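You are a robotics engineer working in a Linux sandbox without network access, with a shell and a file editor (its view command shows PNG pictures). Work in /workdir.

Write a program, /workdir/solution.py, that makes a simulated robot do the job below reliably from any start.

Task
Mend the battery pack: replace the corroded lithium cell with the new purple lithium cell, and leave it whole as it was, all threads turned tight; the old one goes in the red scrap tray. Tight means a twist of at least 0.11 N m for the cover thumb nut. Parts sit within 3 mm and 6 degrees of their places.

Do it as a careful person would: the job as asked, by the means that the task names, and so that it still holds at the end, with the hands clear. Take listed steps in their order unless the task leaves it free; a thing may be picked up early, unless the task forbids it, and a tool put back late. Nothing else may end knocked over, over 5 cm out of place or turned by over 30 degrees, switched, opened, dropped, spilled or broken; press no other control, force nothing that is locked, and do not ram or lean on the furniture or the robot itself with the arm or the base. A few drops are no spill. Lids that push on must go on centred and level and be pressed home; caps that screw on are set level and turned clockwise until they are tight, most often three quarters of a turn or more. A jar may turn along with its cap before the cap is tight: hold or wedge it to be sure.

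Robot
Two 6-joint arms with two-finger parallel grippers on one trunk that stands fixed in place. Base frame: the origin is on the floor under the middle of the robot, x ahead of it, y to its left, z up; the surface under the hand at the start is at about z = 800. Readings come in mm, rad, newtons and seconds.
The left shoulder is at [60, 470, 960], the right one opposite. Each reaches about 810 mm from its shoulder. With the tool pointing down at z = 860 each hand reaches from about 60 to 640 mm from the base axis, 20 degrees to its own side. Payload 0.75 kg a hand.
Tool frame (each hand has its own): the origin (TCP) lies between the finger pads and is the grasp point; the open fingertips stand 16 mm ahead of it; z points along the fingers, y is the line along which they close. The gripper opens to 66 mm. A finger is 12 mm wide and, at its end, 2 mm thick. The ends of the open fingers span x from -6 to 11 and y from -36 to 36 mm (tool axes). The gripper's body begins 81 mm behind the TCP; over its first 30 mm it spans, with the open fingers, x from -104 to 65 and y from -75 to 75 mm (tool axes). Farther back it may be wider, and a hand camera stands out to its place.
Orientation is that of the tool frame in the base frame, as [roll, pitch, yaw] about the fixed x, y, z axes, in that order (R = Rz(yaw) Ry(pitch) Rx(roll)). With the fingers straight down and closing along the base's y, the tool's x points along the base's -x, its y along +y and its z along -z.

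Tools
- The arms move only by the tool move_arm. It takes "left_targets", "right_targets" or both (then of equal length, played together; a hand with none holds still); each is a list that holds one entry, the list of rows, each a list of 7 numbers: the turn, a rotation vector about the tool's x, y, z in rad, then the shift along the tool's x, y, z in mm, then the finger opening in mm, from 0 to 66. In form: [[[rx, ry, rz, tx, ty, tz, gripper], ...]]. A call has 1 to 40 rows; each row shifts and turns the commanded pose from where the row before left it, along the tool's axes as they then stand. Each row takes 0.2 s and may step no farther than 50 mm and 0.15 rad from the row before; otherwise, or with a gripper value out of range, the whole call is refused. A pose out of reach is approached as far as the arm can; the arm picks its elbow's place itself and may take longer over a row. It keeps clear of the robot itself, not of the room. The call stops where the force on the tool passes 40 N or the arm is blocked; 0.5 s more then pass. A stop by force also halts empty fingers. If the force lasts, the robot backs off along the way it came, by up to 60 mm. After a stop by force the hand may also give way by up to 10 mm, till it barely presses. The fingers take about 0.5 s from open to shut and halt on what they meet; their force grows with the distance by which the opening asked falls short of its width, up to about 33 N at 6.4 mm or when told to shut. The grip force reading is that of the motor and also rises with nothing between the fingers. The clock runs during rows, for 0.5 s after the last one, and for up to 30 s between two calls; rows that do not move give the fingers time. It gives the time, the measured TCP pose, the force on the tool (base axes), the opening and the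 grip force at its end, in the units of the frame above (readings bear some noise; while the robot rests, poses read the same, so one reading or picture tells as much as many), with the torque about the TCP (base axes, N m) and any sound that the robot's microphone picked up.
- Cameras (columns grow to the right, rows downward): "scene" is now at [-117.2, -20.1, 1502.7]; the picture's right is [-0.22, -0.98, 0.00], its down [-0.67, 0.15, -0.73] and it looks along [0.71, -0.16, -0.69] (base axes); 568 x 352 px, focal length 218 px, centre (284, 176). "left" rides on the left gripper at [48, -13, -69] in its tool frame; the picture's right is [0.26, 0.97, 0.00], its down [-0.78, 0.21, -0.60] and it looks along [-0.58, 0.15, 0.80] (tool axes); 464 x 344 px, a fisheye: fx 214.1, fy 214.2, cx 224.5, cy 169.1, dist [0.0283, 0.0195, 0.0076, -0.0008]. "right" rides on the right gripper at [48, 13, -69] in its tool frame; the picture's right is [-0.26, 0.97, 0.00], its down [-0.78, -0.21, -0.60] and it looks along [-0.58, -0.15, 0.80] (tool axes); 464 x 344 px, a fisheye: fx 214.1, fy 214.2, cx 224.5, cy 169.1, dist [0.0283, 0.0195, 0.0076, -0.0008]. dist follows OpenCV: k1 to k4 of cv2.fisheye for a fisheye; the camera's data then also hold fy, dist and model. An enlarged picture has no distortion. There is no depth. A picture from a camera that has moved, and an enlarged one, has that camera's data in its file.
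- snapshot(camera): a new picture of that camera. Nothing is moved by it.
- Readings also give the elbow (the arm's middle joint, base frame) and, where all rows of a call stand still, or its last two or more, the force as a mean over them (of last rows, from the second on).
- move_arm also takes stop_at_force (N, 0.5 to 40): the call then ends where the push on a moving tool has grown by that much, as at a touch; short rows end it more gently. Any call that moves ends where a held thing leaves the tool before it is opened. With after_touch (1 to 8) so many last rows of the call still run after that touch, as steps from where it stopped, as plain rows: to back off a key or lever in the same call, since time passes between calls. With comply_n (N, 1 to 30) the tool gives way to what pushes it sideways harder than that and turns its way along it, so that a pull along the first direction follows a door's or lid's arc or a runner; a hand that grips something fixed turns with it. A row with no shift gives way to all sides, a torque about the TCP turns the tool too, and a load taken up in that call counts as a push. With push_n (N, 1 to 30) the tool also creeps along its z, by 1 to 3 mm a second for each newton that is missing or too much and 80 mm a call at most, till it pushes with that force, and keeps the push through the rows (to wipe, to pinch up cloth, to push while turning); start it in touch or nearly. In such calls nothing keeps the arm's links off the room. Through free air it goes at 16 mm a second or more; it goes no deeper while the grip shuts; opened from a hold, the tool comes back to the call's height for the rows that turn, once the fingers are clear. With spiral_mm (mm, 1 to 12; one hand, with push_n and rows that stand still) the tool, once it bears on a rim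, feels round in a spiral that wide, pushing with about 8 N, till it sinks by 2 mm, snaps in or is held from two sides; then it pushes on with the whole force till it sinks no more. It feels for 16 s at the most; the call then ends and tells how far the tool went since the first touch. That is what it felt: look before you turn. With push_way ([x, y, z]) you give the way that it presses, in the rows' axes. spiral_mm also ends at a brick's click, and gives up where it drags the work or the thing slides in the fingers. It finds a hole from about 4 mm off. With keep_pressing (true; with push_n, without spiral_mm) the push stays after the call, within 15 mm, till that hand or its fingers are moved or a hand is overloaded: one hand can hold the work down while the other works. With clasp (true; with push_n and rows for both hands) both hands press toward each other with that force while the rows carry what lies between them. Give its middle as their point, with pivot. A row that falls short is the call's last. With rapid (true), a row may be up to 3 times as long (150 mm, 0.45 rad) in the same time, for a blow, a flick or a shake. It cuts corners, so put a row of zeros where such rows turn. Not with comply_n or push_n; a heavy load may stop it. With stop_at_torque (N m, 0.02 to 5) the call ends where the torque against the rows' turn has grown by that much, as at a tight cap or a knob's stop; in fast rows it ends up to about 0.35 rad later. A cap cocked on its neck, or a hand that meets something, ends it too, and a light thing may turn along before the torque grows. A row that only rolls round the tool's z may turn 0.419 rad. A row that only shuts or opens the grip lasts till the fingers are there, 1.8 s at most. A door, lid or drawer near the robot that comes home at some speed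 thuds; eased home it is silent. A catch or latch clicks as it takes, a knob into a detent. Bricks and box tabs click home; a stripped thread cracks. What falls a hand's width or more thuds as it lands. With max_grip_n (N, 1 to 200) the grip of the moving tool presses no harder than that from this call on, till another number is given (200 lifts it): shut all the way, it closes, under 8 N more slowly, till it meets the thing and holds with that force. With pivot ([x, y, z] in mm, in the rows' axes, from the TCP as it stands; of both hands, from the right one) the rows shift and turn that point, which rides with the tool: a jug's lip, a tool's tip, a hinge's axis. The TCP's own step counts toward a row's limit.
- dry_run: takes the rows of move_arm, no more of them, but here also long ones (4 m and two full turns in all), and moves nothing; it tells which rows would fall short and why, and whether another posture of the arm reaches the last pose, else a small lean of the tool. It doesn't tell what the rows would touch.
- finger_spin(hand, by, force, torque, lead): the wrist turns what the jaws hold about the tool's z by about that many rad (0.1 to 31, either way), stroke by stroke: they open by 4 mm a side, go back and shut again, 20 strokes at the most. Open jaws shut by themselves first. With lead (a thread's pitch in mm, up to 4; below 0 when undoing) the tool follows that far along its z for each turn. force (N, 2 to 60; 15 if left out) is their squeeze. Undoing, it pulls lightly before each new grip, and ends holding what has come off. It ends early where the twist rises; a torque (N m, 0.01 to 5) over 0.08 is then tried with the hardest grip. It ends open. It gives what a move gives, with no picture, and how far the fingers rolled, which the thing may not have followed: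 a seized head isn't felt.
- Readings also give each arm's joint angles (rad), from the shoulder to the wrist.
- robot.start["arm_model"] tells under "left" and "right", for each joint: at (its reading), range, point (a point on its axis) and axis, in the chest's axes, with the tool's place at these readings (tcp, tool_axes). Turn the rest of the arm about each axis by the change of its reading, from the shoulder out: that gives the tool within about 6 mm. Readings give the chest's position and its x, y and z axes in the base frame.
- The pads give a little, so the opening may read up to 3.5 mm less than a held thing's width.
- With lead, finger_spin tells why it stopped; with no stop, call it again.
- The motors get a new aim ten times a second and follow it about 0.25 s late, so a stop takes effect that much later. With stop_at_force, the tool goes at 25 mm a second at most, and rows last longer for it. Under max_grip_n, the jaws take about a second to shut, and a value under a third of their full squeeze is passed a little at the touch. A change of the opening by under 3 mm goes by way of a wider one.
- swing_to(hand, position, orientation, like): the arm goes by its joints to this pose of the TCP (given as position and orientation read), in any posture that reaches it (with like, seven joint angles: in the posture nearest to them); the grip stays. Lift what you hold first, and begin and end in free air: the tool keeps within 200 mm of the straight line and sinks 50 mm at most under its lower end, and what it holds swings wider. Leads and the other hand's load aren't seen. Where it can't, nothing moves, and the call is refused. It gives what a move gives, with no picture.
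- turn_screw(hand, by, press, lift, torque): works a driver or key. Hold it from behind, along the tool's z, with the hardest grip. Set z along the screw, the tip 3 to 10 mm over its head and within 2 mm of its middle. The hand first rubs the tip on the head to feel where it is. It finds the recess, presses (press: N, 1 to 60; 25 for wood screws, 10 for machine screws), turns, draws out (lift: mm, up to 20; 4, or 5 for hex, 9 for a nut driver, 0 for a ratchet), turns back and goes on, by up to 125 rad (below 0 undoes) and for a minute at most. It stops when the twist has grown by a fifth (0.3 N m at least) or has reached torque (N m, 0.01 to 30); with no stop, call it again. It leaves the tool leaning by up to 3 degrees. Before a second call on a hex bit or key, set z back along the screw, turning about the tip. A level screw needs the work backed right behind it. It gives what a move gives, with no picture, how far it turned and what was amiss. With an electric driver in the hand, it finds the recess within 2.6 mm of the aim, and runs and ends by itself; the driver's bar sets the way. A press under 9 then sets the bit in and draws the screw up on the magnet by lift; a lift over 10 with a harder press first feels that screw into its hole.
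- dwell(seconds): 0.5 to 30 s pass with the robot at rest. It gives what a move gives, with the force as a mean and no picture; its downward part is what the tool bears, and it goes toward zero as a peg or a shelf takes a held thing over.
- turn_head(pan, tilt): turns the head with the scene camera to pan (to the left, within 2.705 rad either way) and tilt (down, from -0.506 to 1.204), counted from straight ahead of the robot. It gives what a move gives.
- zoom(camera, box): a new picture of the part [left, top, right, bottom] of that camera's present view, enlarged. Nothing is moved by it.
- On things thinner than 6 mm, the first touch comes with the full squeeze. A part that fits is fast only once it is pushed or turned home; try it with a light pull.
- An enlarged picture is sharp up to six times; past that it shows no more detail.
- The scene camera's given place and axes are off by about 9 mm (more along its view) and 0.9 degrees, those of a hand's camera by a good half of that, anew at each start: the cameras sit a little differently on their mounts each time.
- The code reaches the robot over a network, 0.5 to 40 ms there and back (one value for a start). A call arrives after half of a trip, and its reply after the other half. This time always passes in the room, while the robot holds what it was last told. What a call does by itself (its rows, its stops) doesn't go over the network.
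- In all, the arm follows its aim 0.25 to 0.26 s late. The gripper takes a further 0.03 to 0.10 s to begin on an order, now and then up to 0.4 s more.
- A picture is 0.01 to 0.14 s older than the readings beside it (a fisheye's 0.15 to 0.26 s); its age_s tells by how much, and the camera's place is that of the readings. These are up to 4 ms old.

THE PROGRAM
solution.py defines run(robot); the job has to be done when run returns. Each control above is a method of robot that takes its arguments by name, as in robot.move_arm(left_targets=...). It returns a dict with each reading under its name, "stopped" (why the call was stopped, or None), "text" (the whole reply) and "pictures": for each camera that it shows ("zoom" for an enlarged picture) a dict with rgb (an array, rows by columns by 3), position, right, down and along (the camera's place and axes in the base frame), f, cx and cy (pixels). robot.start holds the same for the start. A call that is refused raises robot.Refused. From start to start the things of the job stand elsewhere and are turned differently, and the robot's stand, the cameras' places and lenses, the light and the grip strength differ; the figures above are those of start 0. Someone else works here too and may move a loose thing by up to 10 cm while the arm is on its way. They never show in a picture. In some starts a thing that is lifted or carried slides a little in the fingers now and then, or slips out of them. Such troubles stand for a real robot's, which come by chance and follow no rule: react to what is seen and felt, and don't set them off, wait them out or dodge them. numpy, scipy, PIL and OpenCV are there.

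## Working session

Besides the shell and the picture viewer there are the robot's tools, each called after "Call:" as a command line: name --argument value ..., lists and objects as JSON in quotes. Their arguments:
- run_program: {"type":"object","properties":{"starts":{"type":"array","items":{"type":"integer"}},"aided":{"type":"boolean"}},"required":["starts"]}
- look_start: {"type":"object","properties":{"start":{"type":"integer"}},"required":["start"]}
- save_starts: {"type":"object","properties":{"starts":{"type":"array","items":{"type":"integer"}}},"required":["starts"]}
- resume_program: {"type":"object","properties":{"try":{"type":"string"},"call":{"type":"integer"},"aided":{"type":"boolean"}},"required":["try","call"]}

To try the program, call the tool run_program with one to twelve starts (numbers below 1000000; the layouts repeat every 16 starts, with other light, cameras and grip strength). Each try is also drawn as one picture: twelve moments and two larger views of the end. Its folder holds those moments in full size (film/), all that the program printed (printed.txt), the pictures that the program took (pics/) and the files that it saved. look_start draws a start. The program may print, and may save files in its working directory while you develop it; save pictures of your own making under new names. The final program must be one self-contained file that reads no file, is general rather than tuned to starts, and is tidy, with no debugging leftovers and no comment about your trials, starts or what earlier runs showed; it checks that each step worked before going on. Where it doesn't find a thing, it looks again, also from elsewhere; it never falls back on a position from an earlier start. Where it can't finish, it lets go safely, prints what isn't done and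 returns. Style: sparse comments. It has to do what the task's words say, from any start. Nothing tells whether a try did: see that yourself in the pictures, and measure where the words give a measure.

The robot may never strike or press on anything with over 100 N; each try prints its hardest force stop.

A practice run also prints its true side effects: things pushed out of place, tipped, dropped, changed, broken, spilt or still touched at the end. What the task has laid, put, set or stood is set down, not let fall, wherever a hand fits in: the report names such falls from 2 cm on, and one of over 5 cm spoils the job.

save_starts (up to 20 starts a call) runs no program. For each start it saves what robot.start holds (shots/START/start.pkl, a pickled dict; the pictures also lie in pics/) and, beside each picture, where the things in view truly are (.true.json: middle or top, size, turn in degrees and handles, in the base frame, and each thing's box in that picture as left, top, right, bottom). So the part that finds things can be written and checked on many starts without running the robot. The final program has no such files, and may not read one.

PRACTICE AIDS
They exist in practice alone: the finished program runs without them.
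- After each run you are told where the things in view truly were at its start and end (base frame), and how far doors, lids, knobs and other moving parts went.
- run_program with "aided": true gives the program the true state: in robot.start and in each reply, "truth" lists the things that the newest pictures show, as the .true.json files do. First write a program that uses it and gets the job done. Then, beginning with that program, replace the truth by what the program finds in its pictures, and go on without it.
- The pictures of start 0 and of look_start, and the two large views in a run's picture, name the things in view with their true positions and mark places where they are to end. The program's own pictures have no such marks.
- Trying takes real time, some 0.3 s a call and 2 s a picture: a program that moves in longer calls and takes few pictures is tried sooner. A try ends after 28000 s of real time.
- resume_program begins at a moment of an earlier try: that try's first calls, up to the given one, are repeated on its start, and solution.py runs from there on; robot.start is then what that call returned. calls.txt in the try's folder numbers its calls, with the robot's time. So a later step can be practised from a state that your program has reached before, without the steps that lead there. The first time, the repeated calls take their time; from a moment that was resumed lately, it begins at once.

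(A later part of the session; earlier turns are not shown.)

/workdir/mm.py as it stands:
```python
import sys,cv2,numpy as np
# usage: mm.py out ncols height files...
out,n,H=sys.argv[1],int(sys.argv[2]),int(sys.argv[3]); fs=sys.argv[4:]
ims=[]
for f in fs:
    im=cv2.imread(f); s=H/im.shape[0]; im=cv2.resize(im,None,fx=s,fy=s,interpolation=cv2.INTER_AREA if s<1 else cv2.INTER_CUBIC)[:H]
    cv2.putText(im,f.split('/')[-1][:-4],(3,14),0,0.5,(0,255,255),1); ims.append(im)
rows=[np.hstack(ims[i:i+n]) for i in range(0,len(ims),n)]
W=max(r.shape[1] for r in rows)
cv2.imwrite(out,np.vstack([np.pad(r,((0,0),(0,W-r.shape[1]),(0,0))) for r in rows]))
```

View /workdir/runs/030_start34/film.png

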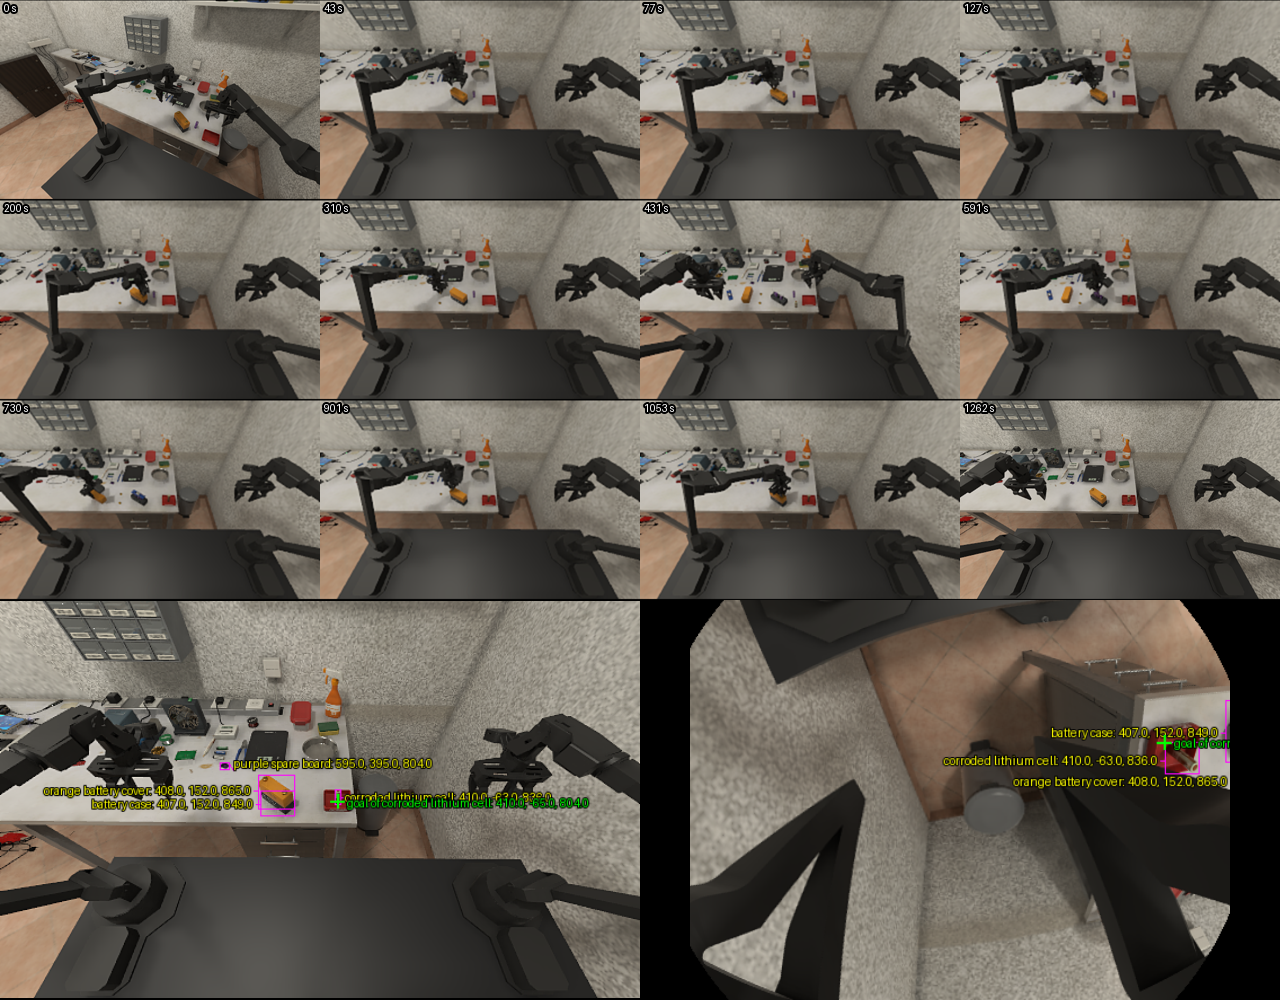

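```bash
cd /workdir && python3 mm.py /tmp/m.jpg 4 340 runs/030_start3[2346]/k*_check.jpg; for s in 32 33 36; do echo "== $s"; grep -v "NOTE\|shows\|survey\|centre\|CHECK\|undo \|watch\|  run z\|==\|sight\|grasp\|in hand\|put \|seek\|lift nut" runs/030_start$s/log.txt | cut -c1-190; done
```

```text
== 32
  34.5 #36 calibrated left [367.7  70.8 798.8] yaw -86.5 [-0.13 -0.34  0.25  1.29  0.56  2.11] [ 4.02  0.49 -1.59] [ 76.44 464.57 959.9 ] share 0.86
 167.9 #143 regard thumb nut 1 share 0.76 [ 1.65  0.32 -0.94] [-0.89  0.57  0.08] grip [-1.65  0.32 18.94]
 302.8 #253 regard thumb nut 2 share 0.64 [-0.77  0.42 -0.83] [-0.41  2.23  0.08] grip [ 0.77  0.42 18.83]
 338.4 #279 regard the cover share 0.99 [-0.17  0.32  0.55] [ 0.48  0.08 -0.04] grip [ 0.11  0.32 37.34]
 371.5 #307 regard the contact board share 1.00 [-0.09  0.09 -0.09] [-0.4  -0.1   0.19] grip [ 0.94  0.09 21.37]
 391.5 #322 purple [(np.float64(1.0), 24.0), (np.float64(0.0), 0.0), (np.float64(1.0), -24.0)]
 408.0 #335 regard the corroded cell share 1.00 [-1.28  0.07  1.9 ] [ 0.47 -0.4   0.  ] grip [ 2.59  0.07 58.09]
 419.0 #343 move the corroded cell [60.02 16.38]
 445.8 #372 calibrated right [ 437.2 -171.4  799.3] yaw -9.7 [-0.27  0.23 -0.39  0.36  1.42  5.02] [-1.71 -1.58  0.68] [  78.83 -486.28  959.9 ] share 0.81
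 472.9 #392 regard the corroded cell share 1.00 [-0.24 -0.24  0.97] [-0.7   0.43 -0.  ] grip [ 1.86 -0.24 59.76]
 497.4 #415 move the new cell [47.5  45.39]
 522.8 #433 regard the new cell share 0.98 [  2.21  -0.45 -11.88] [-0.18 -0.5  -0.4 ] grip [ 0.9  -0.45 72.65]
 562.2 #466 regard the new cell share 0.98 [-0.37  1.05 -0.45] [0.9  0.38 0.18] grip [ 1.21  1.05 60.5 ]
 563.0 #468 check pack 1.00 [-0.26  0.06  0.02] 0.0
 571.2 #474    peck miss [ 0.23 -0.08  1.02] depth 7.4 drift [0.61 0.06]
 574.3 #475 seated the new cell proud -0.9
 613.6 #508 regard the contact board share 1.00 [-0.29  0.08  0.32] [-0.27  0.19  0.18] grip [ 0.57  0.08 20.14]
 614.5 #510 check pack 0.99 [-0.09  0.33  0.  ] 0.1
 625.9 #524    peck miss [-0.18 -0.03 -0.67] depth 8.1 drift [ 0.22 -0.58]
 628.5 #525 seated the contact board proud 0.3
 667.6 #556 regard the cover share 0.95 [0.28 0.1  0.59] [-0.02 -0.   -0.17] grip [ 1.1   0.1  35.69]
 668.4 #558 check pack 0.80 [0.16 0.06 0.  ] 0.1
 678.9 #568    peck miss [-0.31 -0.13  0.3 ] depth 6.7 drift [-0.14 -0.28]
 680.4 #569 seated the cover proud -0.4
 715.6 #601 regard thumb nut 1 share 0.90 [ 0.13  0.31 -0.02] [-0.02  0.02  0.  ] grip [-1.58  0.31 18.28]
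 725.6 #609 stud 1.00 [-1.1  -0.2   0.01] nudge [0. 0. 0.] [0. 0. 0.]
 734.1 #620    peck miss [ 0.28  0.09 -0.23] depth 5.8 drift [0.34 0.1 ]
 834.4 #711    do z 2.3 op 15.6 F 18 free 0.037 None 12.4:-0.01 11.2:-0.01 10.0:0.01 8.8:-0.02 7.9:0.03
 847.1 #724    do z 1.5 op 15.6 F 15 free 0.037 fingers slid 7.5:-0.03 7.2:0.02
 858.1 #738    do z 1.1 op 16.0 F 16 free 0.037 fingers slid 6.8:0.00
 885.9 #773    do z 3.5 op 15.6 F 10 free 0.037 pack turned 5.8:0.00 5.4:-0.03 5.1:-0.03 4.7:0.00 4.4:-0.01 4.0:0.01 3.7:-0.02 3.3:0.07 3.3:0.10 3.2:0.12 3.1:0.11 3.0:0.16
 898.5 #787    do z 1.4 op 16.0 F 19 free 0.037 fingers slid 2.7:0.24
 908.7 #801    do z 1.0 op 15.6 F 14 free 0.037 fingers slid 2.3:0.10
 917.8 #813    do z 1.3 op 15.6 F 12 free 0.037 fingers slid 2.0:0.05
 932.8 #833    do z 1.9 op 16.0 F 9 free 0.037 tight 1.7:0.04 1.3:0.15 1.2:0.28
 972.0 #867 regard thumb nut 2 share 0.83 [ 0.01  0.26 -0.03] [-0.02  0.02  0.  ] grip [ 0.23  0.26 18.16]
 979.0 #874 stud 0.95 [0.16 0.65 0.01] nudge [0. 0. 0.] [0. 0. 0.]
 987.5 #885    peck miss [-0.35  0.06  0.19] depth 5.5 drift [0.09 0.25]
1109.9 #1002    do z 3.0 op 16.7 F 16 free 0.033 None 10.2:-0.02 9.0:-0.01 7.9:0.01 7.5:-0.02 7.1:-0.03 6.8:0.07 6.7:-0.03 6.6:-0.01 6.2:-0.02 5.9:-0.02 5.7:-0.01
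1136.1 #1032    do z 4.2 op 16.3 F 18 free 0.033 tight 5.4:0.01 5.0:0.04 4.7:-0.00 4.3:0.04 4.0:0.05 3.7:0.17 3.6:0.18
1158.5 #1057    do z 4.4 op 16.7 F 18 free 0.033 tight -0.1:0.21
1176.5 #1072 move the pack [ 2.68 39.27]
1197.2 #1093 regard the pack share 0.91 [-0.56 -0.25 -0.13] [-0.11  0.24  0.09] grip [ 2.6  -0.25 73.7 ]
1207.1 #1101 END [('tery case', [356.0, 80.0, 849.0], -86.0, 0), ('hium cell', [356.0, 80.0, 838.0], 128.0, 0), ('ery cover', [356.0, 80.0, 865.0], -86.0, 0), ('thumb nut', [353.0, 127.0, 89
== 33
   7.2 #7 move the pack [34.41   inf]
  34.8 #36 calibrated left [415.3  75.1 799.7] yaw -44.3 [ 0.05  0.18 -0.05 -3.14 -0.14 -0.87] [-6.31  2.22 -0.17] [ 53.6  473.16 959.8 ] share 0.78
  58.9 #56 regard the pack share 1.00 [-0.06  0.13 -0.15] [ 0.14 -0.14  0.07] grip [ 2.01  0.13 72.6 ]
  90.0 #91 calibrated left [457.8 257.2 800.7] yaw -43.8 [ 0.01  0.43 -0.65 -3.28  0.24 -0.78] [ 0.03  0.09 -0.07] [ 51.81 472.91 959.8 ] share 0.84
 226.1 #201 regard thumb nut 1 share 0.71 [-0.72  0.17  0.69] [-0.51  0.74  0.03] grip [ 0.72  0.17 17.31]
 375.5 #326 regard thumb nut 2 share 0.69 [-1.27  0.12 -0.27] [-0.56  0.74  0.05] grip [ 1.27  0.12 18.27]
 411.9 #354 regard the cover share 1.00 [-0.12  0.06  0.17] [ 0.05  0.26 -0.12] grip [ 2.09  0.06 37.2 ]
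 443.4 #380 regard the contact board share 1.00 [-0.01  0.05  0.53] [0.2  0.01 0.1 ] grip [ 0.99  0.05 19.54]
 462.8 #395 purple [(np.float64(1.0), 24.0), (np.float64(0.0), 0.0), (np.float64(1.0), -24.0)]
 480.3 #407 regard the corroded cell share 1.00 [-0.94 -0.2   1.34] [-0.05 -0.31  0.  ] grip [ 2.26 -0.2  58.11]
 490.0 #415 move the corroded cell [13.91 28.56]
 515.0 #436 regard the corroded cell share 1.00 [-0.95 -0.35  1.43] [-0.28 -0.08 -0.02] grip [17.83 -0.35 56.79]
 539.7 #460 move the new cell [40.09 57.19]
 568.2 #481 regard the new cell share 0.94 [-0.04 -0.3   0.36] [-0.44  0.09  0.32] grip [28.27 -0.3  52.48]
 610.6 #516 regard the new cell share 0.92 [ 0.43 -0.68 -0.44] [-0.97  0.27 -0.02] grip [-0.13 -0.68 59.23]
 611.4 #518 check pack 1.00 [-0.21  0.33 -0.01] 0.1
 622.0 #527    peck miss [-0.14 -0.24  0.11] depth 6.2 drift [ 0.09 -0.27]
 625.1 #528 seated the new cell proud -1.1
 665.8 #563 regard the contact board share 1.00 [-0.04  0.05  0.48] [ 0.01 -0.18 -0.12] grip [ 2.62  0.05 18.3 ]
 666.6 #565 check pack 1.00 [-0.27 -0.17  0.  ] 0.1
 672.6 #572    peck miss [-0.17 -0.15  0.87] depth 7.0 drift [ 0.42 -0.54]
 675.1 #573 seated the contact board proud 0.1
 711.5 #604 regard the cover share 1.00 [ 0.3   0.11 -0.06] [ 0.18  0.13 -0.13] grip [ 1.08  0.11 37.47]
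 712.3 #606 check pack 1.00 [-0.05 -0.2   0.  ] 0.1
 721.2 #614    peck miss [-0.02  0.04 -0.25] depth 7.2 drift [-0.45  0.06]
 722.7 #615 seated the cover proud 0.2
 756.8 #647 regard thumb nut 1 share 0.74 [1.21 0.29 0.01] [-0.01  0.01 -0.  ] grip [-1.71  0.29 17.87]
 767.2 #655 stud 1.00 [-0.92 -1.15  0.01] nudge [0. 0. 0.] [0. 0. 0.]
 772.8 #662    peck miss [-0.27  0.03  0.14] depth 6.9 drift [-0.76  0.21]
 894.6 #779    do z 2.9 op 16.3 F 16 free 0.030 None 12.1:-0.01 10.9:-0.03 9.7:-0.05 8.5:-0.02 7.6:-0.02
 925.5 #814    do z 3.3 op 15.6 F 19 free 0.030 tight 6.5:0.02 6.2:-0.06 5.8:-0.04 5.5:-0.06 5.1:-0.03 4.8:-0.05 4.4:0.03 4.1:0.00 3.7:0.03 3.4:0.04 3.0:0.15 3.0:0.17
 958.8 #844 regard thumb nut 2 share 0.72 [ 0.8   0.26 -0.  ] [-0.02  0.02 -0.  ] grip [-1.83  0.26 17.89]
 966.4 #851 stud 0.72 [-1.04 -0.41 -0.  ] nudge [0. 0. 0.] [0. 0. 0.]
 973.4 #860    peck miss [-0.02  0.11  0.08] depth 6.2 drift [ 0.68 -0.56]
1096.5 #976    do z 3.4 op 15.6 F 13 free 0.030 None 9.2:-0.02 8.0:-0.06 6.8:-0.02 6.5:-0.02 6.1:0.02 5.8:-0.03 5.4:-0.05 5.1:0.01 4.7:-0.02
1122.8 #1006    do z 3.1 op 15.9 F 14 free 0.030 tight 4.4:-0.01 4.0:-0.03 3.7:0.00 3.3:0.03 3.0:0.09 2.9:0.10 2.8:0.13 2.7:0.15 2.7:0.20
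1149.0 #1036    do z 3.5 op 15.6 F 18 free 0.030 tight -0.1:0.15 -0.1:0.18
1165.7 #1051 move the pack [0.26  inf]
1186.5 #1069 regard the pack share 1.00 [ 0.21  0.07 -0.57] [ 0.02  0.09 -0.24] grip [ 1.48  0.07 72.99]
1195.9 #1077 END [('tery case', [412.0, 66.0, 849.0], -47.0, 0), ('hium cell', [412.0, 66.0, 838.0], 26.0, 0), ('ery cover', [413.0, 66.0, 865.0], -47.0, 0), ('thumb nut', [380.0, 101.0, 894
== 36
   7.4 #7 move the pack [72.79 36.4 ]
  35.9 #36 calibrated right [423.5 -77.3 799.8] yaw 80.9 [-0.01  0.17  0.01 -0.91 -0.33 -1.53] [-4.1  -7.61  2.71] [  61.26 -468.45  959.9 ] share 0.85
  61.0 #57 regard the pack share 1.00 [-0.05 -0.01 -0.17] [ 0.11 -0.18  0.09] grip [ 1.72 -0.01 72.38]
  99.2 #93 calibrated left [311.5  51.6 797.9] yaw 81.3 [-0.11  0.15 -0.06  1.15  0.75 -0.33] [ 2.69  0.6  -1.95] [ 68.42 473.25 959.9 ] share 0.82
 237.5 #200 regard thumb nut 1 share 0.74 [-0.1   0.21 -1.71] [-0.59  0.64 -0.01] grip [ 0.1   0.21 19.71]
 392.6 #328 regard thumb nut 2 share 0.74 [-1.29  0.21 -0.35] [-0.69  0.03 -0.1 ] grip [ 1.29  0.21 18.35]
 429.6 #355 regard the cover share 1.00 [ 0.49 -0.08  0.6 ] [-0.18  0.04  0.06] grip [ 1.01  0.08 36.1 ]
 465.1 #381 regard the contact board share 1.00 [ 0.45 -0.02  0.3 ] [ 0.2   0.06 -0.  ] grip [ 1.93  0.02 20.44]
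 483.4 #396 purple [(np.float64(0.875), 24.0), (np.float64(0.0), 0.0), (np.float64(1.0), -24.0)]
 499.0 #407 regard the corroded cell share 1.00 [-1.42 -0.25  1.51] [-0.17 -0.38 -0.  ] grip [ 2.83 -0.25 58.72]
 510.4 #415 move the corroded cell [28.71  0.34]
 533.1 #433 regard the corroded cell share 1.00 [-0.56  0.09  1.46] [ 0.17 -0.56  0.  ] grip [ 0.89  0.09 58.18]
 558.5 #456 move the new cell [78.63 45.84]
 585.5 #474 regard the new cell share 0.97 [ 0.01 -0.43 -0.13] [-0.33  0.31  0.6 ] grip [ 1.12 -0.43 60.43]
 626.8 #508 regard the new cell share 1.00 [-0.81 -0.28 -1.14] [-0.48  0.45  0.61] grip [ 1.46 -0.28 61.51]
 627.7 #510 check pack 1.00 [-0.32  0.13  0.  ] 0.1
 639.3 #520    peck miss [-0.29  0.03 -0.53] depth 7.3 drift [-0.09 -0.21]
 642.4 #521 seated the new cell proud -0.6
 686.7 #554 regard the contact board share 1.00 [0.71 0.12 0.58] [ 0.19 -0.12 -0.09] grip [ 1.96 -0.12 20.11]
 687.5 #556 check pack 1.00 [-0.45  0.46  0.  ] 0.0
 693.9 #563    peck miss [-0.08  0.14  0.22] depth 7.0 drift [ 0.4  -0.61]
 696.5 #564 seated the contact board proud 0.6
 736.7 #595 regard the cover share 0.93 [0.3  0.17 0.12] [ 0.23 -0.02  0.12] grip [ 2.41 -0.17 36.97]
 737.5 #597 check pack 0.96 [0.13 0.02 0.  ] 0.2
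 744.4 #602    peck miss [-0.28  0.23 -0.38] depth 7.2 drift [ 0.3 -0.2]
 745.9 #603 seated the cover proud -0.4
 778.6 #631 regard thumb nut 1 share 0.77 [ 0.49  0.16 -0.01] [-0.03  0.01 -0.  ] grip [-2.68  0.16 18.69]
 785.9 #638 stud 0.95 [ 0.73 -0.08  0.  ] nudge [0. 0. 0.] [0. 0. 0.]
 793.3 #647    peck miss [ 0.02  0.21 -0.41] depth 5.9 drift [ 0.11 -0.37]
 916.1 #758    do z 3.0 op 16.7 F 16 free 0.030 None 9.8:0.04 8.6:-0.04 7.4:0.04 7.1:0.03 6.7:0.04 6.4:-0.03 6.0:0.01 5.7:0.01 5.3:-0.02
 943.0 #787    do z 3.1 op 16.5 F 15 free 0.030 pack turned 5.0:-0.01 4.6:0.06 4.3:0.05 4.0:0.08 3.9:0.09 3.8:0.13 3.7:0.11 3.6:0.12
 954.7 #801    do z 3.0 op 15.7 F 21 free 0.030 tight 3.3:0.23
 991.9 #833 regard thumb nut 2 share 0.78 [-0.37  0.07 -0.04] [-0.03  0.04 -0.  ] grip [-0.57  0.07 18.35]
1001.8 #840 stud 1.00 [0.03 0.36 0.  ] nudge [0. 0. 0.] [0. 0. 0.]
1010.8 #851    peck miss [-0.18 -0.42  0.64] depth 5.2 drift [0.29 0.04]
1121.1 #950    do z 3.2 op 15.9 F 18 free 0.030 None 12.5:0.01 11.3:0.03 10.1:-0.01 8.9:-0.02 8.0:0.02
1156.0 #988    do z 2.9 op 15.9 F 18 free 0.030 tight 5.9:0.02 5.5:0.03 5.2:0.03 4.8:0.03 4.5:0.01 4.1:0.02 3.8:0.02 3.5:0.07 3.4:0.08 3.3:0.14 3.2:0.14 3.1:0.18
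1192.1 #1031    do z 2.4 op 15.9 F 16 free 0.030 tight -0.1:0.04 -0.2:-0.01 -0.3:-0.03 -0.4:0.12 -0.5:0.21
1209.8 #1046 move the pack [41.62 17.28]
1244.5 #1069 regard the pack share 1.00 [-0.04 -0.24  0.07] [-0.01 -0.5   0.05] grip [19.73 -0.24 69.87]
1255.1 #1077 END [('tery case', [417.0, -78.0, 849.0], -99.0, 0), ('hium cell', [417.0, -78.0, 838.0], -156.0, 0), ('ery cover', [417.0, -78.0, 865.0], -99.0, 0), ('thumb nut', [425.0, -32.0
```

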